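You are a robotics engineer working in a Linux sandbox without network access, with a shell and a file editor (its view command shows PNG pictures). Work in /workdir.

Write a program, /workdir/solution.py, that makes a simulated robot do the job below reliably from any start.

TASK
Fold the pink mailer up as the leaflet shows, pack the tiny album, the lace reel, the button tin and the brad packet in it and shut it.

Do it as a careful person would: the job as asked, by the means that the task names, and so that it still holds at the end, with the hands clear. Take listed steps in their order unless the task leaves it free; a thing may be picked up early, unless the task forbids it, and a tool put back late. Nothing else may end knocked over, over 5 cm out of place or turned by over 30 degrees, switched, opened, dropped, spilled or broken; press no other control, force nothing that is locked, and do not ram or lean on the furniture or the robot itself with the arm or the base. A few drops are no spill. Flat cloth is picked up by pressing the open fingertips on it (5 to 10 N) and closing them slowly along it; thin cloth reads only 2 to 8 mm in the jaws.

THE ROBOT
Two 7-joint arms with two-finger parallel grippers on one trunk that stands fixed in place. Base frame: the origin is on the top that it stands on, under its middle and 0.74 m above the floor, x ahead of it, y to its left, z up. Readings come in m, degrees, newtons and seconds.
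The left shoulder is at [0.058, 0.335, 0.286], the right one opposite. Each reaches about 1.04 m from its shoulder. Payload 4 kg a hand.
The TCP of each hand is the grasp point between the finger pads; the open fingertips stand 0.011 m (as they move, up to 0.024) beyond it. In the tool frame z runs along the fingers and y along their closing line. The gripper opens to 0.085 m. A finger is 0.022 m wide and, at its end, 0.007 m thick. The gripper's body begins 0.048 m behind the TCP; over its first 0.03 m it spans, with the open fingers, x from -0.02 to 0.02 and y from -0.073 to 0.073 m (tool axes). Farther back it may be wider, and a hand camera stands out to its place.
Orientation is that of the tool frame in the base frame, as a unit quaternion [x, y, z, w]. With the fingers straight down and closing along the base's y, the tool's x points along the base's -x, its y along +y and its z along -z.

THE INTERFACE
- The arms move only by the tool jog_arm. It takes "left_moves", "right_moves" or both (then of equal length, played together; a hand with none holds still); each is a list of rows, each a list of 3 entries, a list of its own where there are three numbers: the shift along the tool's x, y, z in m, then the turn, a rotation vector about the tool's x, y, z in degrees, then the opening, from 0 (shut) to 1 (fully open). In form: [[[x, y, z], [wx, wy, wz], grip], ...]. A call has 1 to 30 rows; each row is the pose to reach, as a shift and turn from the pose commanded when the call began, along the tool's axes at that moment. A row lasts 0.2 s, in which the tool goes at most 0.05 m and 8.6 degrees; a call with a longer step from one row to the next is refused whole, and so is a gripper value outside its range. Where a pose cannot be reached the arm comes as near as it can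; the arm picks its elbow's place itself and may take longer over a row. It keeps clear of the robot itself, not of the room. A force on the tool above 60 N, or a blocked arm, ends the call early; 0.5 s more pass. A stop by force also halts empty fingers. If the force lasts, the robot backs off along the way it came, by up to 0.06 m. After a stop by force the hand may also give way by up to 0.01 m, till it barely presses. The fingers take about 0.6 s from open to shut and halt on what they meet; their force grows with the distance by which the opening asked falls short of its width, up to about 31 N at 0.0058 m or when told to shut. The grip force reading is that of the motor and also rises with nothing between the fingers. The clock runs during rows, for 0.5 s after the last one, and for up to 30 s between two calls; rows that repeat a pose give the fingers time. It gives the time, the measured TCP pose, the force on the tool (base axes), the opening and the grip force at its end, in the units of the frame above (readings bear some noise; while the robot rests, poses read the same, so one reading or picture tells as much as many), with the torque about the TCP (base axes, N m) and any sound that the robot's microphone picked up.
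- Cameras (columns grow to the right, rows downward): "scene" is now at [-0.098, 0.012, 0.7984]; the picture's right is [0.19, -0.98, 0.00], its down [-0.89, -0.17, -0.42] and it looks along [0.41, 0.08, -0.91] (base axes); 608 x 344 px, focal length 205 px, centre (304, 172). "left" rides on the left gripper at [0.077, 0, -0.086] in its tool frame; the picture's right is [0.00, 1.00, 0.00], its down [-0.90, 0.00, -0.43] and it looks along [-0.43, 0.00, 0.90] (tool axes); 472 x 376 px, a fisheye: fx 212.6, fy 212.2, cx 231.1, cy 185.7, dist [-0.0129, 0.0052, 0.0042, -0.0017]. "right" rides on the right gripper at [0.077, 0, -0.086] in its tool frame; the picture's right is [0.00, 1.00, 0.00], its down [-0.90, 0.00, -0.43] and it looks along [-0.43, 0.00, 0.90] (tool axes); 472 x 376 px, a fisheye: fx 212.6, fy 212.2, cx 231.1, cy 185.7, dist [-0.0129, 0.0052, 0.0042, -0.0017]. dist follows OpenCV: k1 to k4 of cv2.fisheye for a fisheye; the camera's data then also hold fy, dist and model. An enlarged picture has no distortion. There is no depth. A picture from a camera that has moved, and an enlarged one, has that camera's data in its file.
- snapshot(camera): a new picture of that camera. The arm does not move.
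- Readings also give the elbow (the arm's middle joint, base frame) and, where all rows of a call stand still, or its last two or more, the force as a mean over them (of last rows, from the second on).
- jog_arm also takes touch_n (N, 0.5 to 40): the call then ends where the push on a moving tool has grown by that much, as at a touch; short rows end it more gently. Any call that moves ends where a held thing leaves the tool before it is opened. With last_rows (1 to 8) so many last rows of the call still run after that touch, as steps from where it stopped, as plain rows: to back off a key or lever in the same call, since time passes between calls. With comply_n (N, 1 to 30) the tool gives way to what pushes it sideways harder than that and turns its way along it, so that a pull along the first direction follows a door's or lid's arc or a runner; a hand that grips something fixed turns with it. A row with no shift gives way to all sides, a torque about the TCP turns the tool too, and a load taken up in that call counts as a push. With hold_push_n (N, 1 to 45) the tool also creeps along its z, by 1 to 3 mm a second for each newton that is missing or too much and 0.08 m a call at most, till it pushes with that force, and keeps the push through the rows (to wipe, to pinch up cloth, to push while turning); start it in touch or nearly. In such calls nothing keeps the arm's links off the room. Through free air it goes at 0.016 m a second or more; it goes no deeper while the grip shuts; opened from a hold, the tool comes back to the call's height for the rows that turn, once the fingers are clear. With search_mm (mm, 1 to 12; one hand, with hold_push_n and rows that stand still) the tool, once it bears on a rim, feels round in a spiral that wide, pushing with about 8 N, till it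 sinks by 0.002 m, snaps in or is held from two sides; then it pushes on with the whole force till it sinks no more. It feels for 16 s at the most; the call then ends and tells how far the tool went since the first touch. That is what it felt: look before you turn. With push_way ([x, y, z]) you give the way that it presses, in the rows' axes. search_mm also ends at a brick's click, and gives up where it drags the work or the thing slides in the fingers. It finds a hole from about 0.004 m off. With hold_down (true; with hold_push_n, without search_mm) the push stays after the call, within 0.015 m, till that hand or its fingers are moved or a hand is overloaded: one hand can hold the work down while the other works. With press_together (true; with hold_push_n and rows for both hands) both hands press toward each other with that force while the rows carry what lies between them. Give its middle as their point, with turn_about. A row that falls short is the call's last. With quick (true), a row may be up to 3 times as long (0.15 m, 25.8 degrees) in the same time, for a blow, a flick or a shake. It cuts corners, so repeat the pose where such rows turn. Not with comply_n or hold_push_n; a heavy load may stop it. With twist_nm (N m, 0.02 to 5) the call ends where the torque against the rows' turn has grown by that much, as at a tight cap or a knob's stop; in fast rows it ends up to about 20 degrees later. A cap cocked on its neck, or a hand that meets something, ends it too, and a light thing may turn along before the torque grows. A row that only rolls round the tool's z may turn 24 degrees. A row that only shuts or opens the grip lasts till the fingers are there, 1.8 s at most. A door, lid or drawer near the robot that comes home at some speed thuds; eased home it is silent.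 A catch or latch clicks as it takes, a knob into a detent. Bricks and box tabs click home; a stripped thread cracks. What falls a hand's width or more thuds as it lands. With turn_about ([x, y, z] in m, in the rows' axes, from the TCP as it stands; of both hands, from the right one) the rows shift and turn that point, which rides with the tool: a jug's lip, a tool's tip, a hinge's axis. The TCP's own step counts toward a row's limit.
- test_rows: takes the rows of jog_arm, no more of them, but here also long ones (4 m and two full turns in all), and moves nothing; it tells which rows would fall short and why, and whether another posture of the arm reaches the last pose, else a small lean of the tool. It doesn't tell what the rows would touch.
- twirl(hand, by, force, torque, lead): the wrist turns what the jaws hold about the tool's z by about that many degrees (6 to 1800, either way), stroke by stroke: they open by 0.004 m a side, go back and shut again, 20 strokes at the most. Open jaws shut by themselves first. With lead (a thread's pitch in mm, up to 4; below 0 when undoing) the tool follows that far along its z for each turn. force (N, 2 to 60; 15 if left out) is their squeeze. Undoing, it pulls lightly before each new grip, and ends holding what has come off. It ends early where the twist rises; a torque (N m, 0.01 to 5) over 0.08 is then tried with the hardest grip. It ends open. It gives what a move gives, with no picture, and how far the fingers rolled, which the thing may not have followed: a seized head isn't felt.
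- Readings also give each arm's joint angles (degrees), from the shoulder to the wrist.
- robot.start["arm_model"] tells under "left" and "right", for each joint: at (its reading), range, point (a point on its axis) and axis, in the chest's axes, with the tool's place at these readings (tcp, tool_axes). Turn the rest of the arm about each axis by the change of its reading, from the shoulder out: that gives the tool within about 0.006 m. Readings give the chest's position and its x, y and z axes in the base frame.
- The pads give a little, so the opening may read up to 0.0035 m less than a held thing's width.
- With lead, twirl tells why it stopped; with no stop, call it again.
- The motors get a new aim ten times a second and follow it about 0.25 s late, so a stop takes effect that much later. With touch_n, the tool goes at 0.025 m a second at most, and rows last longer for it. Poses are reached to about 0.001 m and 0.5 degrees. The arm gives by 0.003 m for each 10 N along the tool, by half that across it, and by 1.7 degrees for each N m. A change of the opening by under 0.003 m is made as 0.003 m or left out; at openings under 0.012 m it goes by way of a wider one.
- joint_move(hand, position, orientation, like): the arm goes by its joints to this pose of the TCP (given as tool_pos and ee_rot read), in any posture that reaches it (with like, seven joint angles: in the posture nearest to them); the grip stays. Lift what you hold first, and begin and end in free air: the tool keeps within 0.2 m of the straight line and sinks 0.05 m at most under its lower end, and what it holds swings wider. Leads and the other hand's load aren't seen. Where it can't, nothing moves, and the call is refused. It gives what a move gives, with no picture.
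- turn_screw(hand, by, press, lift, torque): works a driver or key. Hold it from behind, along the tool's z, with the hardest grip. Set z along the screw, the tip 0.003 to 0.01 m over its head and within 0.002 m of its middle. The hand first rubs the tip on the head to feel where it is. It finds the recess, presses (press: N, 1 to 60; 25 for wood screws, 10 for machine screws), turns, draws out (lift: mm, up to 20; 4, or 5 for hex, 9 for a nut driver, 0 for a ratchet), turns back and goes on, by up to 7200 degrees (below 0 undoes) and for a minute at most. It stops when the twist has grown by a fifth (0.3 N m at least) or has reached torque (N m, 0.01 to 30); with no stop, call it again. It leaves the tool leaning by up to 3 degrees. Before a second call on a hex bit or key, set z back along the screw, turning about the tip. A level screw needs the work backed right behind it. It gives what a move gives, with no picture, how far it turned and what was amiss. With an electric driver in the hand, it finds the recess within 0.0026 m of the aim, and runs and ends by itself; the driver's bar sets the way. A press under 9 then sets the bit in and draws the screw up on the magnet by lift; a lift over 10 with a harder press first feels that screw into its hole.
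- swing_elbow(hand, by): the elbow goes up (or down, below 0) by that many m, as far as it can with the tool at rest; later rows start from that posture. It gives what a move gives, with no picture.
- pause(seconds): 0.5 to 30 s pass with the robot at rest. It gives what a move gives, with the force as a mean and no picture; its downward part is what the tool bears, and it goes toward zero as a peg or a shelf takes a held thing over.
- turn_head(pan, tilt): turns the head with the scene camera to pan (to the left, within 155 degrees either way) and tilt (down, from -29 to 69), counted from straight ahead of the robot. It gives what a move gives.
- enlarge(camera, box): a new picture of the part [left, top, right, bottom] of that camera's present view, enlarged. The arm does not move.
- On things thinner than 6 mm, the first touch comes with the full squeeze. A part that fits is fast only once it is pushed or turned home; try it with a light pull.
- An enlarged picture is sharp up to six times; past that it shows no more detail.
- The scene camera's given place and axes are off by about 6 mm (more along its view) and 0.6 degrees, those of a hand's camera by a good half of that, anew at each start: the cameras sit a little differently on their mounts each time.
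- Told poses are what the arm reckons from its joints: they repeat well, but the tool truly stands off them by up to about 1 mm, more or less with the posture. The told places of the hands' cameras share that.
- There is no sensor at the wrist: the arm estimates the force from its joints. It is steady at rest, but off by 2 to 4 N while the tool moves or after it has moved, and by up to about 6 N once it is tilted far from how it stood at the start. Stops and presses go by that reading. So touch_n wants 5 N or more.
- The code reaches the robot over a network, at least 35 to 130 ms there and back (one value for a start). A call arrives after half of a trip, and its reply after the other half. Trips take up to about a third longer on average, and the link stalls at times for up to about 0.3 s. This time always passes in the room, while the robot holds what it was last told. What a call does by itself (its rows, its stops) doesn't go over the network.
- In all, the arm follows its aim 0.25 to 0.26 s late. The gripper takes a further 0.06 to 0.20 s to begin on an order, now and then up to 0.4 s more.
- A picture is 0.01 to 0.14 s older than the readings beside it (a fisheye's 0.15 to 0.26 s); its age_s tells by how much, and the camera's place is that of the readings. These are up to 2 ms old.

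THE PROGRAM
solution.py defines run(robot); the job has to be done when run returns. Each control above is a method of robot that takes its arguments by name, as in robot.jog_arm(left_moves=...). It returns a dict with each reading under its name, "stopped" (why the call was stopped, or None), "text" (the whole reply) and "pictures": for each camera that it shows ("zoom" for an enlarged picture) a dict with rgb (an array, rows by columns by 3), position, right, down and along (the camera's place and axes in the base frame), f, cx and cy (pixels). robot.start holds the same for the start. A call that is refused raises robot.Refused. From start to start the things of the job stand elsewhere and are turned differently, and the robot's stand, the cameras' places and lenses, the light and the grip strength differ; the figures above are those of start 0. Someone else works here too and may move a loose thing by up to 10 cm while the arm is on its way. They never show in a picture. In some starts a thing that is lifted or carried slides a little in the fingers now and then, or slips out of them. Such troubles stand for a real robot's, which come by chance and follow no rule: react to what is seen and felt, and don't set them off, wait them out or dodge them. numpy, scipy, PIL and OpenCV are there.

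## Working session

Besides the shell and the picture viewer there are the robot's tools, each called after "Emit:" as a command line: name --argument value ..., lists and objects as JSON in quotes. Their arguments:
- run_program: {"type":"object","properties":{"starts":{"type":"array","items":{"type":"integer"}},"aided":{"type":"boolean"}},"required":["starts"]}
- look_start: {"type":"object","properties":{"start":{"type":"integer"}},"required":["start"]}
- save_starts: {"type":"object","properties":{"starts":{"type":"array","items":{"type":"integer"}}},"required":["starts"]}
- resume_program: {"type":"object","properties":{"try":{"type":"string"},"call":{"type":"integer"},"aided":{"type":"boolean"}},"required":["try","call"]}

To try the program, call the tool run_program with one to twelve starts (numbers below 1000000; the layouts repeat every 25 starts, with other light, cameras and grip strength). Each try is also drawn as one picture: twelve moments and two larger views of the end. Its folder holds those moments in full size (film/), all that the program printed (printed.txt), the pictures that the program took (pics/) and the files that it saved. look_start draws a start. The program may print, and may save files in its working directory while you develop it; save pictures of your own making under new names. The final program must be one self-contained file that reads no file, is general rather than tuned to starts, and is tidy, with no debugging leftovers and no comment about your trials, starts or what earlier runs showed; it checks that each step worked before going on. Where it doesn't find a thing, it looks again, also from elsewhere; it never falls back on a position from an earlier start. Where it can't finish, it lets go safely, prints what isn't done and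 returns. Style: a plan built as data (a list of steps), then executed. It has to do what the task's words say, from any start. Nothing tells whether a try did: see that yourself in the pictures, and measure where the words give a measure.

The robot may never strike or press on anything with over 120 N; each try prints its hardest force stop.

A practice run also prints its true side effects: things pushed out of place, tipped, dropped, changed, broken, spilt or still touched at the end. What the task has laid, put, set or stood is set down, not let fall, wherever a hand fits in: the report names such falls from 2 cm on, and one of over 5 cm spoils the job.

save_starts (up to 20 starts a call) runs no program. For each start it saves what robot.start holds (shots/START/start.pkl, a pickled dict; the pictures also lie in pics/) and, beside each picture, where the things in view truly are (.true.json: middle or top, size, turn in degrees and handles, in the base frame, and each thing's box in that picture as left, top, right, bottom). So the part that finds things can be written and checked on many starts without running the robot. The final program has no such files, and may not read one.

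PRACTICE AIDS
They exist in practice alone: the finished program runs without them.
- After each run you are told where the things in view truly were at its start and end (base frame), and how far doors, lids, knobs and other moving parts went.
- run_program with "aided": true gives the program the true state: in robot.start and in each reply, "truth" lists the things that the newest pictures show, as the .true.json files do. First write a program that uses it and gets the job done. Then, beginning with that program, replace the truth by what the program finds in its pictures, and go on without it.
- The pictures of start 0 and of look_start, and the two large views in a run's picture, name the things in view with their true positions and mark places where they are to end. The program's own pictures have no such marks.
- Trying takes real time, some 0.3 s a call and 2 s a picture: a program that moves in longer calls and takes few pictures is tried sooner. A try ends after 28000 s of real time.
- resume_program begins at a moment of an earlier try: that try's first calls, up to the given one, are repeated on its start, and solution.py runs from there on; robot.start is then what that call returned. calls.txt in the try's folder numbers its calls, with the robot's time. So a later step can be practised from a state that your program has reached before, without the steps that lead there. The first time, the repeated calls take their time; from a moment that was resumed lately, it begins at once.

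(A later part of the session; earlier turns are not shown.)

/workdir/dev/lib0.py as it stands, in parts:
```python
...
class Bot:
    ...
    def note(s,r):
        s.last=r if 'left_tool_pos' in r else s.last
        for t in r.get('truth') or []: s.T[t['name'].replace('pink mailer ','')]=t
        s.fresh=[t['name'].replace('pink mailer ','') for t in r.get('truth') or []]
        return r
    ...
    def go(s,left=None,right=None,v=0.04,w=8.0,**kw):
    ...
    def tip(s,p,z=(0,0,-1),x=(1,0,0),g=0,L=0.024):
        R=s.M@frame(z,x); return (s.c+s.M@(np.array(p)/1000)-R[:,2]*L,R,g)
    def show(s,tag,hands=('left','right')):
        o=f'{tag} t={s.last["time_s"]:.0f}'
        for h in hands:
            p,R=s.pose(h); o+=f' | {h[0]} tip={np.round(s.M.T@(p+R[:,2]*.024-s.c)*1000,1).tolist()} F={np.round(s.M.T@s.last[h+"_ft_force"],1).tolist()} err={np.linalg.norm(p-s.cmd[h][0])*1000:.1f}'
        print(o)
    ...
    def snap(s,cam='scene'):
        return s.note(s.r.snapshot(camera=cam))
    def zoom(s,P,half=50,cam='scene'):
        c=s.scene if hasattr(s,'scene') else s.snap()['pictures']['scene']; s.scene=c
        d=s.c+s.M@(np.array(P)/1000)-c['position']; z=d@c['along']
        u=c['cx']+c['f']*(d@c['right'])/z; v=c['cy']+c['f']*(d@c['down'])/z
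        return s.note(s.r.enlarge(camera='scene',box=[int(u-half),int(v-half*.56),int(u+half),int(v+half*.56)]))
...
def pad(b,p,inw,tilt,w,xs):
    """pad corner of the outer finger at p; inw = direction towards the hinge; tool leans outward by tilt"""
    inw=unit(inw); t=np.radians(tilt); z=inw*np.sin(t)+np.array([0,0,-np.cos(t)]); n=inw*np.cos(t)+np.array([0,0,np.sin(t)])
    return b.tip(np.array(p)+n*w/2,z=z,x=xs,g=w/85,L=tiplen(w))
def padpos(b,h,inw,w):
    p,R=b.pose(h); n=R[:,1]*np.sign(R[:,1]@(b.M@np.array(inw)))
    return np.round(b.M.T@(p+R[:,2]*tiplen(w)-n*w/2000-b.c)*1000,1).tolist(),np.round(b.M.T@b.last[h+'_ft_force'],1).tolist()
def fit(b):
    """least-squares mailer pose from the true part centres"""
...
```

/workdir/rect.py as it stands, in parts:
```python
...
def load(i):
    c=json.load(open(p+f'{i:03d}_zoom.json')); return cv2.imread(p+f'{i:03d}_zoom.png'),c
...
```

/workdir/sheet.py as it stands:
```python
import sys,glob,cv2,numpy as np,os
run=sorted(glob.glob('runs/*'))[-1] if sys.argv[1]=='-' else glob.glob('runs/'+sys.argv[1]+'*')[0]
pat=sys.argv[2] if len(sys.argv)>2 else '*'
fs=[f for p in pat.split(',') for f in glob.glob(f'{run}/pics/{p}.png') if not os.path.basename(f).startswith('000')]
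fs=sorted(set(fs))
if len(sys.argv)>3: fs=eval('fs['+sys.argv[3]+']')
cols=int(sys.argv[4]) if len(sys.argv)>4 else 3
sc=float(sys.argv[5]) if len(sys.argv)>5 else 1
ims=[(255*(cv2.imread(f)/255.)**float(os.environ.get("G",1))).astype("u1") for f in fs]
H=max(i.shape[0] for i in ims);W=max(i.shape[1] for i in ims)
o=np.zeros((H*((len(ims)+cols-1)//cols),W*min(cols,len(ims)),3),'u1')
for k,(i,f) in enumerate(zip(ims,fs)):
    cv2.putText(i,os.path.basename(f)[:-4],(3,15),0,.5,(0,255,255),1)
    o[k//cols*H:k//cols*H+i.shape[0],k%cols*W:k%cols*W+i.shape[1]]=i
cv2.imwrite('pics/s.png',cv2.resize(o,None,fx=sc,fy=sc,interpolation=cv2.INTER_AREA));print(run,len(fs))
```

View /workdir/pics/s.png

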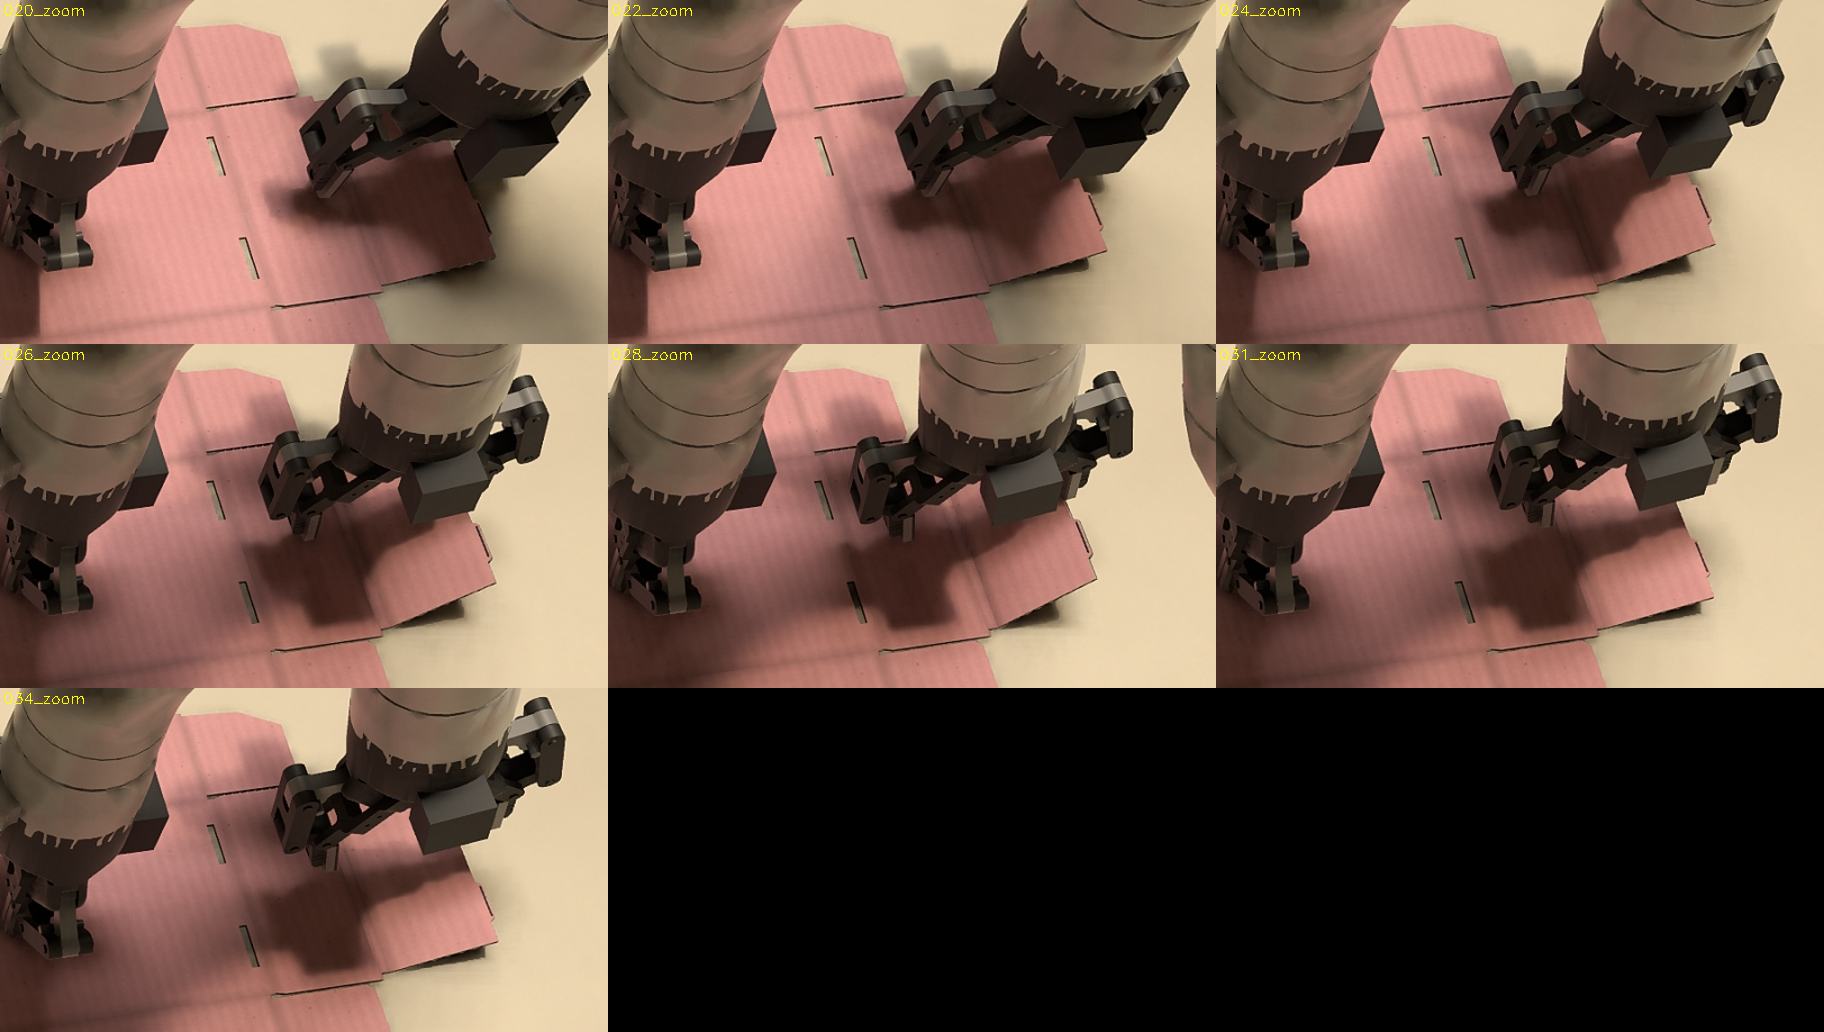

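```bash
cd /workdir; cat > dev/e1.py <<'E'
def run(robot):
    b=Bot(robot); b.snap(); fit(b); b.grip={'left':0,'right':1}
    X=(0,-1,0); I=(1,0,0); W=85
    def A(tag):
        b.zoom((-130,0,30),45); print(tag,[b.T[n]['now'] if n in b.fresh else None for n in('left outer wall','left wall top','left inner wall')],b.T['pink mailer']['centre'],b.T['pink mailer']['tilt'],np.round(b.M.T@b.last['right_ft_force'],1))
    arc=lambda a,r:np.array((-180-r*np.cos(np.radians(a)),0,1.5+r*np.sin(np.radians(a))))
    def T(p,t): return b.tip(p,z=(np.sin(np.radians(t)),0,-np.cos(np.radians(t))),x=X,g=0)
    b.go(right=[pad(b,(-280,0,70),I,0,W,X),T((-275,0,60),35),T((-265,0,6),35)])
    for top in (60,90,120,150):
        a0=0 if top==60 else max(0,b.T['left inner wall']['now']-25)
        b.go(right=[T(arc(a0,80)+(0,0,4),35),T(arc(a0,50)+(0,0,4),35)]+[T(arc(a,50)+(0,0,4*(a<10)),35) for a in np.arange(a0,top-8,10)]+[T(arc(top-8,50),35)]*2,v=.02); A(top)
        b.go(right=[T(arc(a,50),35) for a in np.arange(top-8,top*.3,-10)],v=.02); A('free')
    b.note(robot.pause(seconds=10)); A('10s')
E
cat dev/lib0.py dev/kin.py dev/e1.py > solution.py
```

```text
(no output)
```

Emit:
resume_program --try "023_start13" --call 26 --aided true

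```text
start 13: the program ran to its end; ended at 98 s after 21 calls; force stops 1, the hardest at 60 N; side effects: swap box is still touched; picture: runs/024_start13/film.png
truly, at the start (base frame, m): pink mailer middle [0.298, -0.162, 0.002], turned 100.0 degrees; tiny album middle [0.271, 0.174, 0.014], turned 132.0 degrees; pink mailer inside top [0.294, -0.163, 0.003], turned 100.0 degrees; lace reel middle [0.218, 0.24, 0.014], turned 129.0 degrees; button tin middle [0.349, 0.236, 0.014], turned 121.0 degrees; brad packet middle [0.298, 0.3, 0.013], turned 125.0 degrees; pink mailer right front ear middle [0.37, -0.012, 0.002], turned to -0.0 degrees (shut 90.0, open 0.0); pink mailer right outer wall middle [0.273, -0.024, 0.002], turned to 0.0 degrees (shut 90.0, open 0.0); pink mailer front wall middle [0.395, -0.144, 0.002], turned to 0.0 degrees (shut 90.0, open 0.0); pink mailer right wall top middle [0.266, 0.012, 0.002], turned to 0.0 degrees (shut 90.0, open 0.0); pink mailer right inner wall middle [0.26, 0.046, 0.002], turned to 0.0 degrees (shut 90.0, open 0.0); wooden goods platter middle [0.285, 0.236, 0.005], turned 129.0 degrees; pink mailer right back ear middle [0.178, -0.047, 0.002], turned to 0.0 degrees (shut 90.0, open 0.0); pink mailer back wall middle [0.201, -0.18, 0.002], turned to -0.0 degrees (shut 90.0, open 0.0); pink mailer left front ear middle [0.419, -0.277, 0.002], turned to -0.0 degrees (shut 90.0, open 0.0); pink mailer left outer wall middle [0.324, -0.301, 0.002], turned to 0.0 degrees (shut 90.0, open 0.0)
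truly, at the end (base frame, m): pink mailer middle [0.293, -0.14, 0.002], turned 101.0 degrees; tiny album middle [0.271, 0.174, 0.014], turned 132.0 degrees; pink mailer inside top [0.289, -0.141, 0.003], turned 101.0 degrees; lace reel middle [0.218, 0.24, 0.014], turned 129.0 degrees; button tin middle [0.349, 0.236, 0.014], turned 121.0 degrees; brad packet middle [0.298, 0.3, 0.013], turned 125.0 degrees; pink mailer left inner wall middle [0.333, -0.347, 0.012], turned to 17.6 degrees (shut 90.0, open 0.0); pink mailer left wall top middle [0.326, -0.314, 0.002], turned to 0.7 degrees (shut 90.0, open 0.0); pink mailer front wall middle [0.39, -0.122, 0.002], turned to 0.3 degrees (shut 90.0, open 0.0); pink mailer back wall middle [0.195, -0.159, 0.002], turned to -0.0 degrees (shut 90.0, open 0.0); pink mailer left outer wall middle [0.319, -0.279, 0.002], turned to -0.0 degrees (shut 90.0, open 0.0); pink mailer right outer wall middle [0.266, -0.002, 0.002], turned to 0.0 degrees (shut 90.0, open 0.0); pink mailer left back ear middle [0.222, -0.291, 0.002], turned to 0.3 degrees (shut 90.0, open 0.0); pink mailer left front ear middle [0.414, -0.254, 0.002], turned to 0.3 degrees (shut 90.0, open 0.0); pink mailer right front ear middle [0.363, 0.011, 0.002], turned to 0.0 degrees (shut 90.0, open 0.0); pink mailer right back ear middle [0.171, -0.026, 0.002], turned to 0.0 degrees (shut 90.0, open 0.0)
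truly, parts that move: pink mailer right front ear turns from 90 (shut) to 0 (open) degrees: -0 at the start, -0 to -0 on the way, 0 at the end; pink mailer right outer wall turns from 90 (shut) to 0 (open) degrees: 0 at the start, 0 to 0.2 on the way, 0 at the end; pink mailer front wall turns from 90 (shut) to 0 (open) degrees: 0 at the start, 0 to 0.3 on the way, 0.3 at the end; pink mailer right wall top turns from 90 (shut) to 0 (open) degrees: 0 at the start, -0.1 to 0 on the way, -0 at the end; pink mailer right inner wall turns from 90 (shut) to 0 (open) degrees: 0 at the start, 0 to 0 on the way, -0 at the end; pink mailer right back ear turns from 90 (shut) to 0 (open) degrees: 0 at the start, 0 to 0 on the way, 0 at the end; pink mailer back wall turns from 90 (shut) to 0 (open) degrees: -0 at the start, -0 to -0 on the way, -0 at the end; pink mailer left front ear turns from 90 (shut) to 0 (open) degrees: -0 at the start, -0 to 0.3 on the way, 0.3 at the end
  stopped: stopped in row 5 (left hand): the force on the tool passed its limit at 60 N (the readings are from after the stop); the commanded pose is now the measured one
60 [0.0, 0.2, 17.4] [0.297, -0.154, 0.002] 0 [ 0.2 -2.6  1.3]
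free [-0.0, 0.7, 17.7] [0.293, -0.14, 0.002] 0 [ 0.5 -2.1  1.2]
90 [-0.0, 0.7, 17.7] [0.293, -0.14, 0.002] 0 [-0.3 -4.1 -1. ]
free [-0.0, 0.7, 17.7] [0.293, -0.14, 0.002] 0 [-0.1 -2.7 -0.9]
120 [-0.0, 0.7, 17.7] [0.293, -0.14, 0.002] 0 [ 0.2 -3.  -0.1]
free [-0.0, 0.7, 17.7] [0.293, -0.14, 0.002] 0 [ 1.1 -3.5 -0.3]
150 [-0.0, 0.7, 17.6] [0.293, -0.14, 0.002] 0 [ 0.9 -2.9 -0.3]
free [-0.0, 0.7, 17.6] [0.293, -0.14, 0.002] 0 [ 1.1 -3.3  0.5]
10s [-0.0, 0.7, 17.6] [0.293, -0.14, 0.002] 0 [ 1.1 -3.3  0.6]
```

```bash
cd /workdir; tail -n +26 runs/024*/calls.txt; python3 sheet.py 024 '*zoom*' -9:-5 2 1; ls runs/024*/film
```

```text
26 60.7 s pause
27 60.8 s snapshot
28 63.6 s jog_arm
29 65.0 s jog_arm
30 65.1 s snapshot
31 65.2 s enlarge
32 67.0 s jog_arm
33 67.1 s enlarge
34 70.6 s jog_arm
35 70.7 s enlarge
36 72.5 s jog_arm
37 72.6 s enlarge
38 77.0 s jog_arm
39 77.0 s enlarge
40 79.2 s jog_arm
41 79.3 s enlarge
42 84.3 s jog_arm
43 84.4 s enlarge
44 87.0 s jog_arm
45 87.0 s enlarge
46 97.6 s pause
47 97.7 s enlarge
runs/024_start13 4
00_32s.png
01_37s.png
02_44s.png
03_49s.png
04_61s.png
05_61s.png
06_65s.png
07_71s.png
08_77s.png
09_84s.png
10_98s.png
11_98s.png
```

View /workdir/pics/s.png

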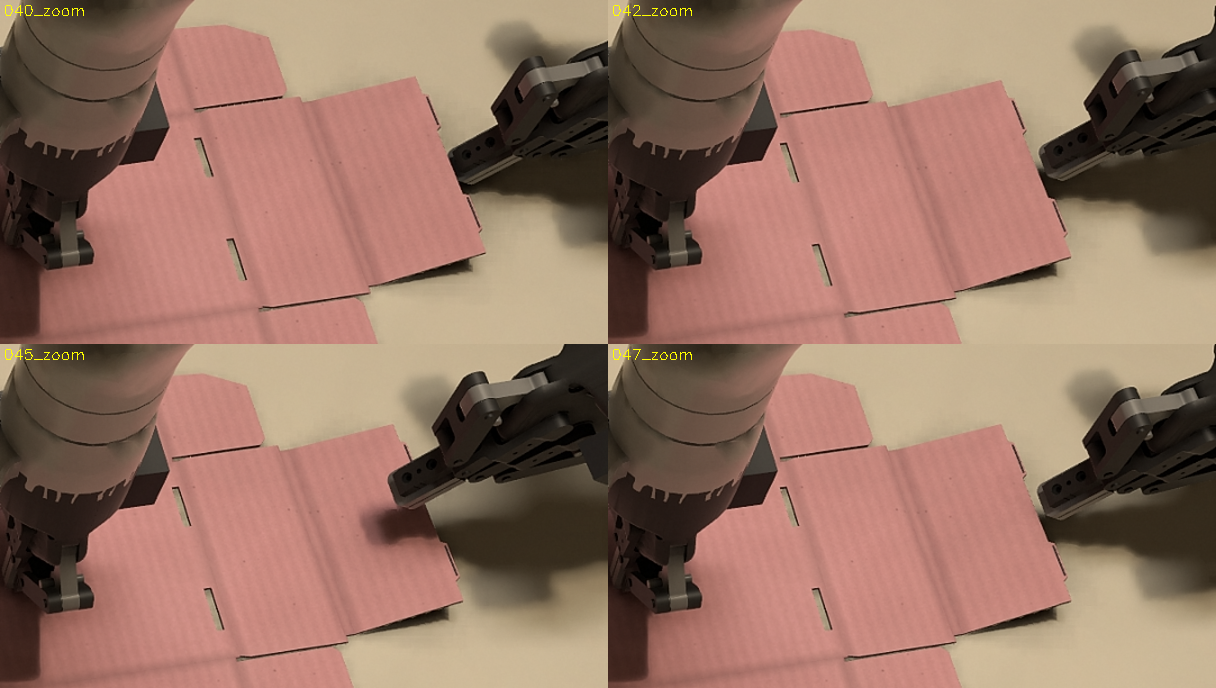

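```bash
cd /workdir; cat > dev/e1.py <<'E'
def run(robot):
    b=Bot(robot); b.snap(); fit(b); b.grip={'left':0,'right':1}
    X=(0,-1,0); I=(1,0,0); W=85
    def A(tag):
        b.zoom((-130,0,30),45); print(tag,[b.T[n]['now'] if n in b.fresh else None for n in('left outer wall','left wall top','left inner wall')],b.T['pink mailer']['centre'],b.T['pink mailer']['tilt'],np.round(b.M.T@b.last['right_ft_force'],1))
    arc=lambda a,r:np.array((-180-r*np.cos(np.radians(a)),0,1.5+r*np.sin(np.radians(a))))
    b.cmd['right']=pad(b,(-176.6-59*np.cos(np.radians(50)),0,.2+59*np.sin(np.radians(50))),I,8-25,W,X)[:2]
    a0=50
    for top in (70,90,110,130,150):
        b.go(right=[pad(b,arc(a,55),I,0 if a>55 else -10,W if a<80 else 60,X) for a in np.arange(a0,top+1,10)]+[(None,)],v=.01); A(top)
        a0=top-50 if top>80 else 30
        b.go(right=[pad(b,arc(a,55),I,0,W if a<80 else 60,X) for a in np.arange(top,a0-1,-10)],v=.02); A('free')
    b.note(robot.pause(seconds=10)); A('10s')
E
cat dev/lib0.py dev/kin.py dev/e1.py > solution.py
```

```text
(no output)
```

Emit:
resume_program --try "023_start13" --call 22 --aided true

```text
start 13: the program ran to its end; ended at 81 s after 24 calls; force stops 0; side effects: swap box is still touched; swap box left inner is still touched; picture: runs/025_start13/film.png
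truly, at the start (base frame, m): pink mailer middle [0.298, -0.162, 0.002], turned 100.0 degrees; tiny album middle [0.271, 0.174, 0.014], turned 132.0 degrees; pink mailer inside top [0.294, -0.163, 0.003], turned 100.0 degrees; lace reel middle [0.218, 0.24, 0.014], turned 129.0 degrees; button tin middle [0.349, 0.236, 0.014], turned 121.0 degrees; brad packet middle [0.298, 0.3, 0.013], turned 125.0 degrees; pink mailer right front ear middle [0.37, -0.012, 0.002], turned to -0.0 degrees (shut 90.0, open 0.0); pink mailer right outer wall middle [0.273, -0.024, 0.002], turned to 0.0 degrees (shut 90.0, open 0.0); pink mailer front wall middle [0.395, -0.144, 0.002], turned to 0.0 degrees (shut 90.0, open 0.0); pink mailer right wall top middle [0.266, 0.012, 0.002], turned to 0.0 degrees (shut 90.0, open 0.0); pink mailer right inner wall middle [0.26, 0.046, 0.002], turned to 0.0 degrees (shut 90.0, open 0.0); wooden goods platter middle [0.285, 0.236, 0.005], turned 129.0 degrees; pink mailer right back ear middle [0.178, -0.047, 0.002], turned to 0.0 degrees (shut 90.0, open 0.0); pink mailer back wall middle [0.201, -0.18, 0.002], turned to -0.0 degrees (shut 90.0, open 0.0); pink mailer left front ear middle [0.419, -0.277, 0.002], turned to -0.0 degrees (shut 90.0, open 0.0); pink mailer left outer wall middle [0.324, -0.301, 0.002], turned to 0.0 degrees (shut 90.0, open 0.0)
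truly, at the end (base frame, m): pink mailer middle [0.299, -0.162, 0.002], turned 100.0 degrees; tiny album middle [0.271, 0.174, 0.014], turned 132.0 degrees; pink mailer inside top [0.295, -0.163, 0.003], turned 100.0 degrees; lace reel middle [0.218, 0.24, 0.014], turned 129.0 degrees; pink mailer left inner wall middle [0.33, -0.333, 0.035], turned to 96.3 degrees (shut 90.0, open 0.0); pink mailer left outer wall middle [0.324, -0.301, 0.002], turned to 1.6 degrees (shut 90.0, open 0.0); pink mailer left wall top middle [0.331, -0.336, 0.004], turned to 3.4 degrees (shut 90.0, open 0.0); pink mailer front wall middle [0.396, -0.144, 0.002], turned to 0.2 degrees (shut 90.0, open 0.0); pink mailer back wall middle [0.201, -0.18, 0.002], turned to 0.0 degrees (shut 90.0, open 0.0); pink mailer right outer wall middle [0.273, -0.024, 0.002], turned to 0.1 degrees (shut 90.0, open 0.0); pink mailer left back ear middle [0.227, -0.313, 0.002], turned to 0.0 degrees (shut 90.0, open 0.0); pink mailer left front ear middle [0.419, -0.277, 0.002], turned to -0.0 degrees (shut 90.0, open 0.0); pink mailer right back ear middle [0.178, -0.047, 0.002], turned to 0.0 degrees (shut 90.0, open 0.0); pink mailer right front ear middle [0.37, -0.012, 0.002], turned to 0.0 degrees (shut 90.0, open 0.0); pink mailer right wall top middle [0.266, 0.012, 0.002], turned to -0.0 degrees (shut 90.0, open 0.0); pink mailer right inner wall middle [0.26, 0.046, 0.002], turned to -0.0 degrees (shut 90.0, open 0.0)
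truly, parts that move: pink mailer right front ear turns from 90 (shut) to 0 (open) degrees: -0 at the start, -0 to -0 on the way, 0 at the end; pink mailer right outer wall turns from 90 (shut) to 0 (open) degrees: 0 at the start, 0 to 0.2 on the way, 0.1 at the end; pink mailer front wall turns from 90 (shut) to 0 (open) degrees: 0 at the start, 0 to 0.2 on the way, 0.2 at the end; pink mailer right wall top turns from 90 (shut) to 0 (open) degrees: 0 at the start, 0 to 0 on the way, -0 at the end; pink mailer right inner wall turns from 90 (shut) to 0 (open) degrees: 0 at the start, 0 to 0 on the way, -0 at the end; pink mailer right back ear turns from 90 (shut) to 0 (open) degrees: 0 at the start, 0 to 0 on the way, 0 at the end; pink mailer back wall turns from 90 (shut) to 0 (open) degrees: -0 at the start, -0 to -0 on the way, 0 at the end; pink mailer left front ear turns from 90 (shut) to 0 (open) degrees: -0 at the start, -0 to -0 on the way, -0 at the end
70 [-0.1, 3.5, 63.7] [0.298, -0.162, 0.002] 0 [-7.9 -0.5 13.8]
free [-0.0, -0.5, 30.8] [0.298, -0.162, 0.002] 0 [-12.1  -1.4   5.5]
90 [0.0, 6.7, 90.5] [0.298, -0.162, 0.002] 0 [-1.2 -1.5  8.1]
free [0.4, 1.5, 46.3] [0.298, -0.162, 0.002] 0 [-0.3 -1.2  0.3]
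110 [4.3, 9.7, 97.3] [0.299, -0.162, 0.002] 0 [-1.7 -2.   0.3]
free [1.1, 3.2, 59.9] [0.299, -0.162, 0.002] 0 [ 0.4 -1.6 -0.8]
130 [4.9, 9.9, 119.7] [0.299, -0.162, 0.002] 0 [-1.9 -1.4  0.9]
free [2.9, 3.2, 75.6] [0.299, -0.162, 0.002] 0 [ 1.3 -1.7  0.7]
150 [2.5, 9.1, 141.9] [0.299, -0.162, 0.002] 0 [-1.6 -1.   0.6]
free [1.6, 3.4, 96.1] [0.299, -0.162, 0.002] 0 [-0.1 -1.5 -1.3]
10s [1.6, 3.4, 96.3] [0.299, -0.162, 0.002] 0 [-0.1 -1.5 -1. ]
```

```bash
cd /workdir; cat > dev/e1.py <<'E'
def run(robot):
    b=Bot(robot); b.snap(); fit(b); b.grip={'left':0,'right':60/85}
    X=(0,-1,0); I=(1,0,0); W=60
    def A(tag):
        b.zoom((-130,0,30),45); print(tag,[b.T[n]['now'] if n in b.fresh else None for n in('left outer wall','left wall top','left inner wall')],np.round(b.M.T@b.last['right_ft_force'],1))
    arc=lambda a,r:np.array((-180-r*np.cos(np.radians(a)),0,1.5+r*np.sin(np.radians(a))))
    def mv(a,c): b.go(right=[pad(b,arc(k,55),I,0,W,X) for k in np.linspace(a,c,int(abs(a-c)/10)+1)]+[(None,)],v=.02)
    mv(100,80);A(80); mv(80,60);A(60)
    mv(60,150);A(150); mv(150,60);A(60)
    mv(60,150); b.note(robot.pause(seconds=20)); A('150 held'); mv(150,60);A(60)
    b.note(robot.pause(seconds=20)); A('20s')
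    mv(60,170);A(170); mv(170,60);A(60)
E
cat dev/lib0.py dev/kin.py dev/e1.py > solution.py; tail -3 runs/025*/calls.txt
```

```text
44 70.5 s enlarge
45 81.1 s pause
46 81.2 s enlarge
```

Emit:
resume_program --try "025_start13" --call 45 --aided true

```text
start 13: the program ran to its end; ended at 143 s after 21 calls; force stops 0; side effects: swap box is still touched; picture: runs/026_start13/film.png
truly, at the start (base frame, m): pink mailer middle [0.298, -0.162, 0.002], turned 100.0 degrees; tiny album middle [0.271, 0.174, 0.014], turned 132.0 degrees; pink mailer inside top [0.294, -0.163, 0.003], turned 100.0 degrees; lace reel middle [0.218, 0.24, 0.014], turned 129.0 degrees; button tin middle [0.349, 0.236, 0.014], turned 121.0 degrees; brad packet middle [0.298, 0.3, 0.013], turned 125.0 degrees; pink mailer right front ear middle [0.37, -0.012, 0.002], turned to -0.0 degrees (shut 90.0, open 0.0); pink mailer right outer wall middle [0.273, -0.024, 0.002], turned to 0.0 degrees (shut 90.0, open 0.0); pink mailer front wall middle [0.395, -0.144, 0.002], turned to 0.0 degrees (shut 90.0, open 0.0); pink mailer right wall top middle [0.266, 0.012, 0.002], turned to 0.0 degrees (shut 90.0, open 0.0); pink mailer right inner wall middle [0.26, 0.046, 0.002], turned to 0.0 degrees (shut 90.0, open 0.0); wooden goods platter middle [0.285, 0.236, 0.005], turned 129.0 degrees; pink mailer right back ear middle [0.178, -0.047, 0.002], turned to 0.0 degrees (shut 90.0, open 0.0); pink mailer back wall middle [0.201, -0.18, 0.002], turned to -0.0 degrees (shut 90.0, open 0.0); pink mailer left front ear middle [0.419, -0.277, 0.002], turned to -0.0 degrees (shut 90.0, open 0.0); pink mailer left outer wall middle [0.324, -0.301, 0.002], turned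 to 0.0 degrees (shut 90.0, open 0.0)
truly, at the end (base frame, m): pink mailer middle [0.299, -0.163, 0.002], turned 100.0 degrees; tiny album middle [0.271, 0.174, 0.014], turned 132.0 degrees; pink mailer inside top [0.295, -0.164, 0.003], turned 100.0 degrees; lace reel middle [0.218, 0.24, 0.014], turned 129.0 degrees; pink mailer left inner wall middle [0.331, -0.338, 0.034], turned to 89.0 degrees (shut 90.0, open 0.0); pink mailer left wall top middle [0.331, -0.337, 0.002], turned to 5.7 degrees (shut 90.0, open 0.0); pink mailer left outer wall middle [0.325, -0.302, 0.002], turned to 0.0 degrees (shut 90.0, open 0.0); pink mailer front wall middle [0.396, -0.145, 0.002], turned to 0.2 degrees (shut 90.0, open 0.0); pink mailer back wall middle [0.202, -0.181, 0.002], turned to 0.0 degrees (shut 90.0, open 0.0); pink mailer right outer wall middle [0.274, -0.024, 0.002], turned to 0.1 degrees (shut 90.0, open 0.0); pink mailer left back ear middle [0.227, -0.313, 0.002], turned to 0.0 degrees (shut 90.0, open 0.0); pink mailer left front ear middle [0.42, -0.278, 0.002], turned to -0.0 degrees (shut 90.0, open 0.0); pink mailer right back ear middle [0.179, -0.048, 0.002], turned to 0.0 degrees (shut 90.0, open 0.0); pink mailer right front ear middle [0.371, -0.013, 0.002], turned to 0.0 degrees (shut 90.0, open 0.0); pink mailer right wall top middle [0.267, 0.011, 0.002], turned to -0.0 degrees (shut 90.0, open 0.0); pink mailer right inner wall middle [0.261, 0.046, 0.002], turned to -0.0 degrees (shut 90.0, open 0.0)
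truly, parts that move: pink mailer right front ear turns from 90 (shut) to 0 (open) degrees: -0 at the start, -0 to -0 on the way, 0 at the end; pink mailer right outer wall turns from 90 (shut) to 0 (open) degrees: 0 at the start, 0 to 0.2 on the way, 0.1 at the end; pink mailer front wall turns from 90 (shut) to 0 (open) degrees: 0 at the start, 0 to 0.2 on the way, 0.2 at the end; pink mailer right wall top turns from 90 (shut) to 0 (open) degrees: 0 at the start, 0 to 0 on the way, -0 at the end; pink mailer right inner wall turns from 90 (shut) to 0 (open) degrees: 0 at the start, 0 to 0 on the way, -0 at the end; pink mailer right back ear turns from 90 (shut) to 0 (open) degrees: 0 at the start, 0 to 0 on the way, 0 at the end; pink mailer back wall turns from 90 (shut) to 0 (open) degrees: -0 at the start, -0 to -0 on the way, 0 at the end; pink mailer left front ear turns from 90 (shut) to 0 (open) degrees: -0 at the start, -0 to -0 on the way, -0 at the end
80 [1.2, 1.8, 79.2] [ 0.4 -1.5  0.3]
60 [0.9, 1.4, 73.3] [ 1.6 -1.8  0. ]
150 [0.8, 7.8, 143.3] [-0.4 -1.8  0.5]
60 [0.7, 1.4, 77.6] [ 0.9 -1.8  0.6]
150 held [0.3, 7.2, 144.1] [-0.4 -1.6  1.1]
60 [0.4, 1.4, 85.8] [ 0.1 -1.5  1.4]
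20s [0.4, 1.4, 85.8] [ 0.1 -1.6  1.4]
170 [-0.0, 18.5, 154.5] [-0.3 -2.2  3. ]
60 [0.0, 5.7, 89.0] [ 0.9 -2.6 -0.8]
```

```bash
cd /workdir; for r in 016 017 018 019; do echo $r; cat runs/$r*/printed.txt | cut -c1-200 | head -14; done; cat > dev/e1.py <<'E'
def run(robot):
    b=Bot(robot); b.snap(); fit(b); b.grip={'left':0,'right':50/85}
    X=(-1,0,0); I=(0,1,0); W=85; x0=-20
    def A(tag):
        b.zoom((0,-90,30),45); print(tag,b.T['front wall']['now'] if 'front wall' in b.fresh else None,b.T['pink mailer']['centre'],padpos(b,'right',I,W),np.round(b.M.T@b.last['left_ft_force'],1))
    arc=lambda a,r,z0=0:np.array((x0,-66.5-r*np.cos(np.radians(a)),z0+r*np.sin(np.radians(a))))
    b.go(left=[b.tip((20,45,15),x=(1,0,0)),b.tip((20,45,3),x=(1,0,0))],right=[pad(b,(x0,-140,20),I,8,W,X)])
    b.go(left=[(None,)]*5,hold_push_n=35,hold_down=True); b.show('hold')
    b.go(right=[pad(b,(x0,-137,5),I,8,W,X),pad(b,(x0,-136,-.3),I,8,W,X)],v=.01); A('down')
    r=53
    b.go(right=[pad(b,arc(0,r,-.3),I,8,W,X)]*2,v=.005); A('pressed')
    b.go(right=[pad(b,arc(a,r),I,8-a/3,W,X) for a in range(5,61,5)]); A('60')
    b.go(right=[pad(b,arc(60,90),I,-12,W,X)],v=.02); A('free')
E
cat dev/lib0.py dev/kin.py dev/e1.py > solution.py
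```

```text
016
-- 8 0 57 0.003 ([-51.0, -128.8, 1.1], [-1.8, -10.8, -0.8])
4 3.3 [0.297, -0.163, 0.002] 0 ([-51.1, -128.5, 4.6], [-3.2, -10.4, -1.7]) 0.0513 4.0 [-0.1, 0.29, -0.28]
8 6.6 [0.297, -0.163, 0.002] 0 ([-51.3, -128.0, 8.3], [-2.1, -10.3, -2.1]) 0.0513 3.7 [-0.21, 0.31, -0.21]
10 8.5 [0.297, -0.163, 0.002] 0 ([-51.6, -127.7, 10.7], [-2.0, -9.8, -2.7]) 0.0513 3.4 [-0.32, 0.21, -0.31]
12 9.7 [0.297, -0.163, 0.002] 0 ([-51.5, -126.8, 12.3], [-1.4, -9.4, -3.4]) 0.0513 4.2 [-0.35, 0.16, -0.32]
14 0.0 [0.297, -0.163, 0.002] 0 ([-49.3, -121.7, 14.2], [1.1, -1.4, -0.2]) 0.0496 0.0 [-0.05, 0.18, -0.09]
017
hold t=39 | l tip=[60.5, 0.1, 2.5] F=[18.3, 4.9, 55.6] err=16.5 | r tip=[-49.3, -110.5, 0.9] F=[0.4, -0.5, 0.7] err=0.4
  stopped: stopped in row 5 (left hand): the force on the tool passed its limit at 60 N (the readings are from after the stop); the commanded pose is now the measured one
-- 6 0 51 0.003 ([-50.3, -129.4, 2.0], [1.6, -0.8, 0.0])
5 0.0 [0.296, -0.163, 0.002] 0 ([-49.9, -117.9, 4.5], [1.7, -1.6, -1.4]) 0.0853
free 0.0 [0.296, -0.163, 0.002] 0 ([-49.7, -147.2, 6.5], [1.3, -1.4, 1.2]) 0.0853
018
hold t=40 | l tip=[60.5, 0.1, 2.6] F=[10.3, 3.0, 34.8] err=0.2 | r tip=[-49.3, -110.6, 0.8] F=[0.2, -0.3, 1.0] err=0.3
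0.23, 0.2]
left_width: 0.0
left_gripper_force: 17.3
left_joint angles: [78.6, 46.8, 26.3, 98.3, -29.1, 41.9, -138.0]
left_elbow: [0.1271, 0.0291, 0.5721]
right_tool_pos: [0.4193, -0.1902, 0.0246]
right_ee_rot: [0.766, -0.639, -0.044, 0.051]
right_ft_force: [0.3, 0.3, 1.0]
right_mean force: [0.44, 0.28, 0.96]
right_torque: [-0.13, 0.04, 0.02]
right_width: 0.05
right_gripper_force: 0.1
right_joint angles: [28.4, 40.7, 12.3, 110.7, -15.0, 38.0, -85.6]
019
press t=38 | l tip=[40.0, -20.1, 2.8] F=[3.9, 0.0, 10.4] err=0.2
dragged t=41 | l tip=[20.0, -115.8, 2.8] F=[1.8, 5.1, 10.1] err=3.1
[ 0.35561063 -0.16328978  0.        ] 97.0
out 0.2 [0.356, -0.163, 0.002] 0 [ 2.4 -2.9  1. ]
```

Emit:
resume_program --try "012_start13" --call 7 --aided true

```text
start 13: the program ran to its end; ended at 45 s after 12 calls; force stops 0; side effects: swap box is still touched; picture: runs/027_start13/film.png
truly, at the start (base frame, m): pink mailer middle [0.298, -0.162, 0.002], turned 100.0 degrees; tiny album middle [0.271, 0.174, 0.014], turned 132.0 degrees; pink mailer inside top [0.294, -0.163, 0.003], turned 100.0 degrees; lace reel middle [0.218, 0.24, 0.014], turned 129.0 degrees; button tin middle [0.349, 0.236, 0.014], turned 121.0 degrees; brad packet middle [0.298, 0.3, 0.013], turned 125.0 degrees; pink mailer right front ear middle [0.37, -0.012, 0.002], turned to -0.0 degrees (shut 90.0, open 0.0); pink mailer right outer wall middle [0.273, -0.024, 0.002], turned to 0.0 degrees (shut 90.0, open 0.0); pink mailer front wall middle [0.395, -0.144, 0.002], turned to 0.0 degrees (shut 90.0, open 0.0); pink mailer right wall top middle [0.266, 0.012, 0.002], turned to 0.0 degrees (shut 90.0, open 0.0); pink mailer right inner wall middle [0.26, 0.046, 0.002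], turned to 0.0 degrees (shut 90.0, open 0.0); wooden goods platter middle [0.285, 0.236, 0.005], turned 129.0 degrees; pink mailer right back ear middle [0.178, -0.047, 0.002], turned to 0.0 degrees (shut 90.0, open 0.0); pink mailer back wall middle [0.201, -0.18, 0.002], turned to -0.0 degrees (shut 90.0, open 0.0); pink mailer left front ear middle [0.419, -0.277, 0.002], turned to -0.0 degrees (shut 90.0, open 0.0); pink mailer left outer wall middle [0.324, -0.301, 0.002], turned to 0.0 degrees (shut 90.0, open 0.0)
truly, at the end (base frame, m): pink mailer middle [0.297, -0.165, 0.002], turned 100.0 degrees; tiny album middle [0.271, 0.174, 0.014], turned 132.0 degrees; pink mailer inside top [0.293, -0.165, 0.003], turned 100.0 degrees; lace reel middle [0.218, 0.24, 0.014], turned 129.0 degrees; pink mailer back wall middle [0.199, -0.182, 0.002], turned to 0.0 degrees (shut 90.0, open 0.0); pink mailer front wall middle [0.393, -0.148, 0.011], turned to 17.8 degrees (shut 90.0, open 0.0); pink mailer right back ear middle [0.177, -0.049, 0.002], turned to 0.0 degrees (shut 90.0, open 0.0); pink mailer right outer wall middle [0.272, -0.026, 0.002], turned to 0.0 degrees (shut 90.0, open 0.0); pink mailer left front ear middle [0.415, -0.281, 0.011], turned to -0.0 degrees (shut 90.0, open 0.0); pink mailer lid middle [0.103, -0.199, 0.002], turned to -0.0 degrees (shut 90.0, open 0.0); pink mailer right wall top middle [0.266, 0.009, 0.002], turned to -0.0 degrees (shut 90.0, open 0.0); pink mailer left outer wall middle [0.321, -0.304, 0.002], turned to 0.0 degrees (shut 90.0, open 0.0); pink mailer left back ear middle [0.224, -0.315, 0.002], turned to 0.0 degrees (shut 90.0, open 0.0); pink mailer right front ear middle [0.368, -0.015, 0.011], turned to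 0.0 degrees (shut 90.0, open 0.0); pink mailer right lid wing middle [0.081, -0.08, 0.002], turned to 0.0 degrees (shut 90.0, open 0.0); pink mailer left wall top middle [0.328, -0.339, 0.002], turned to -0.0 degrees (shut 90.0, open 0.0)
truly, parts that move: pink mailer right front ear turns from 90 (shut) to 0 (open) degrees: -0 at the start, -0 to -0 on the way, 0 at the end; pink mailer right outer wall turns from 90 (shut) to 0 (open) degrees: 0 at the start, 0 to 0 on the way, 0 at the end; pink mailer front wall turns from 90 (shut) to 0 (open) degrees: 0 at the start, 0 to 44.9 on the way, 17.8 at the end; pink mailer right wall top turns from 90 (shut) to 0 (open) degrees: 0 at the start, 0 to 0 on the way, -0 at the end; pink mailer right inner wall turns from 90 (shut) to 0 (open) degrees: 0 at the start, 0 to 0 on the way, -0 at the end; pink mailer right back ear turns from 90 (shut) to 0 (open) degrees: 0 at the start, 0 to 0 on the way, 0 at the end; pink mailer back wall turns from 90 (shut) to 0 (open) degrees: -0 at the start, -0 to -0 on the way, 0 at the end; pink mailer left front ear turns from 90 (shut) to 0 (open) degrees: -0 at the start, -0 to -0 on the way, -0 at the end
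hold t=37 | l tip=[20.6, 45.3, 2.5] F=[13.1, 2.8, 35.0] err=0.8 | r tip=[-20.5, -95.9, 13.4] F=[0.2, -1.8, 0.3] err=0.8
down 0.0 [0.298, -0.162, 0.002] ([-19.5, -135.7, 0.6], [1.0, 0.1, 2.0]) [13.   2.8 35. ]
pressed 2.5 [0.298, -0.163, 0.002] ([-21.3, -129.6, 3.4], [-1.9, -15.6, -1.9]) [12.5  3.4 35. ]
60 44.9 [0.297, -0.165, 0.002] ([-23.0, -108.9, 46.3], [-1.4, -13.5, 5.8]) [10.7  4.5 34.3]
free 17.8 [0.297, -0.165, 0.002] ([-20.0, -120.2, 72.3], [1.3, -1.4, -0.9]) [10.7  4.5 34.3]
```

```bash
cd /workdir; python3 - <<'E'
import pickle
s=pickle.load(open('shots/13/start.pkl','rb'))
print(s.keys()); print(s['arm_model']); print(s['text'][:3000])
s2=pickle.load(open('shots/18/start.pkl','rb')); print(s2['arm_model']['left']); print(s2['chest position'],s2['chest axes'])
E
grep -h "allow\|out of reach" -r runs/*/printed.txt | head -5
```

```text
dict_keys(['stopped', 'text', 'time_s', 'left_tool_pos', 'left_ee_rot', 'left_ft_force', 'left_torque', 'left_width', 'left_gripper_force', 'left_joint angles', 'left_elbow', 'right_tool_pos', 'right_ee_rot', 'right_ft_force', 'right_torque', 'right_width', 'right_gripper_force', 'right_joint angles', 'right_elbow', 'chest position', 'chest axes', 'head pan, tilt', 'pictures', 'arm_model'])
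{'left': {'at': [-39.75, 26.39, -69.67, 86.86, 24.82, 83.86, 149.42], 'range': [[-175.0, 175.0], [-126.0, 126.0], [-175.0, 175.0], [2.0, 145.0], [-175.0, 175.0], [-117.0, 117.0], [-175.0, 175.0]], 'point': [[0.06, 0.33, -0.1283], [0.0566, 0.3341, 0.0], [0.1244, 0.3988, 0.1885], [0.1936, 0.4535, 0.3796], [0.3694, 0.343, 0.3604], [0.46, 0.2893, 0.3492], [0.4602, 0.289, 0.1818]], 'axis': [[0.0, 0.0, -1.0], [-0.6394, 0.7688, 0.0], [0.3418, 0.2842, 0.8958], [0.4237, 0.8042, -0.4168], [0.8563, -0.5056, -0.1051], [0.5085, 0.8611, 0.0006], [0.002, -0.0005, -1.0]], 'slides': [False, False, False, False, False, False, False], 'tcp': [0.4605, 0.289, 0.0397], 'tool_axes': [[-1.0, -0.0004, -0.002], [-0.0004, 1.0, -0.0005], [0.002, -0.0005, -1.0]]}, 'right': {'at': [40.92, 17.01, -3.15, 82.16, 0.96, 80.82, 135.85], 'range': [[-175.0, 175.0], [-126.0, 126.0], [-175.0, 175.0], [2.0, 145.0], [-175.0, 175.0], [-117.0, 117.0], [-175.0, 175.0]], 'point': [[0.06, -0.33, -0.1283], [0.0635, -0.3341, 0.0], [0.1142, -0.2986, 0.2012], [0.1563, -0.2536, 0.4025], [0.2997, -0.1059, 0.3694], [0.3747, -0.033, 0.3526], [0.3747, -0.0329, 0.1852]], 'axis': [[0.0, 0.0, 1.0], [-0.655, 0.7556, 0.0], [-0.2211, -0.1917, -0.9562], [-0.6937, 0.7201, 0.0161], [-0.7093, -0.6868, 0.159], [-0.6957, 0.7183, -0.0004], [-0.0007, -0.0001, 1.0]], 'slides': [False, False, False, False, False, False, False], 'tcp': [0.3748, -0.0329, 0.0431], 'tool_axes': [[-1.0, 0.0012, -0.0007], [0.0012, 1.0, 0.0001], [0.0007, 0.0001, -1.0]]}}
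time_s: 0.0
left_tool_pos: [0.4604, 0.2889, 0.3256]
left_ee_rot: [0.0, 1.0, 0.0, 0.001]
left_ft_force: [0.0, 0.0, 0.0]
left_torque: [0.0, 0.0, 0.0]
left_width: 0.0853
left_gripper_force: 0.1
left_joint angles: [-39.8, 26.4, -69.7, 86.9, 24.8, 83.9, 149.4]
left_elbow: [0.194, 0.453, 0.6651]
right_tool_pos: [0.3748, -0.0329, 0.3289]
right_ee_rot: [0.001, 1.0, 0.0, 0.0]
right_ft_force: [0.0, 0.0, 0.0]
right_torque: [0.0, 0.0, 0.0]
right_width: 0.0853
right_gripper_force: 0.0
right_joint angles: [40.9, 17.0, -3.1, 82.2, 1.0, 80.8, 135.8]
right_elbow: [0.156, -0.2542, 0.6879]
chest position: [-0.0001, 0.0001, 0.2857]
chest axes: [[1.0, -0.0002, 0.0], [0.0002, 1.0, 0.0], [0.0, 0.0, 1.0]]
head pan, tilt: [1.2, 63.7]
{'at': [27.64, 39.42, -13.11, 49.93, 8.24, 91.28, 142.43], 'range': [[-175.0, 175.0], [-126.0, 126.0], [-175.0, 175.0], [2.0, 145.0], [-175.0, 175.0], [-117.0, 117.0], [-175.0, 175.0]], 'point': [[0.06, 0.33, -0.1283], [0.0625, 0.3348, 0.0], [0.1838, 0.2784, 0.1626], [0.2983, 0.2115, 0.326], [0.4594, 0.0792, 0.3319], [0.5432, 0.0144, 0.3344], [0.5432, 0.014, 0.167]], 'axis': [[0.0, 0.0, -1.0], [0.4639, 0.8859, 0.0], [0.5626, -0.2946, 0.7725], [0.6071, 0.7815, -0.1441], [0.7916, -0.6105, 0.0239], [0.6107, 0.7918, -0.0008], [0.0007, -0.0016, -1.0]], 'slides': [False, False, False, False, False, False, False], 'tcp': [0.5433, 0.0138, 0.0249], 'tool_axes': [[-1.0, 0.0012, -0.0008], [0.0012, 1.0, -0.0016], [0.0007, -0.0016, -1.0]]}
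[0.0, -0.0, 0.286] [[1.0, 0.0, 0.0], [0.0, 1.0, 0.0], [0.0, 0.0, 1.0]]
right hand out of reach, approached as far as the arm can: row 12 (row 12: joint 6, 7 at its end (1 is at the shoulder); short by 0.005 m and 2.0 degrees)
left joints allow a turn about the tool's z of: [40.0, -360.0]
right joints allow a turn about the tool's z of: [360.0, 0.0]
head pan, tilt: [1.2, 63.7] [] ['stopped', 'text', 'time_s', 'left_tool_pos', 'left_ee_rot', 'left_ft_force', 'left_torque', 'left_width', 'left_gripper_force', 'left_joint angles', 'left_elbow', 'right_tool_pos', 'right_ee_rot', 'right_ft_force', 'right_torque', 'right_width', 'right_gripper_force', 'right_joint angles', 'right_elbow', 'right hand out of reach, approached as far as the arm can', "left joints allow a turn about the tool's z of", "right joints allow a turn about the tool's z of", 'chest position', 'chest axes', 'head pan, tilt', 'truth', 'pictures'] 3.4132845401763916
left joints allow a turn about the tool's z of: [50.0, -360.0]
```

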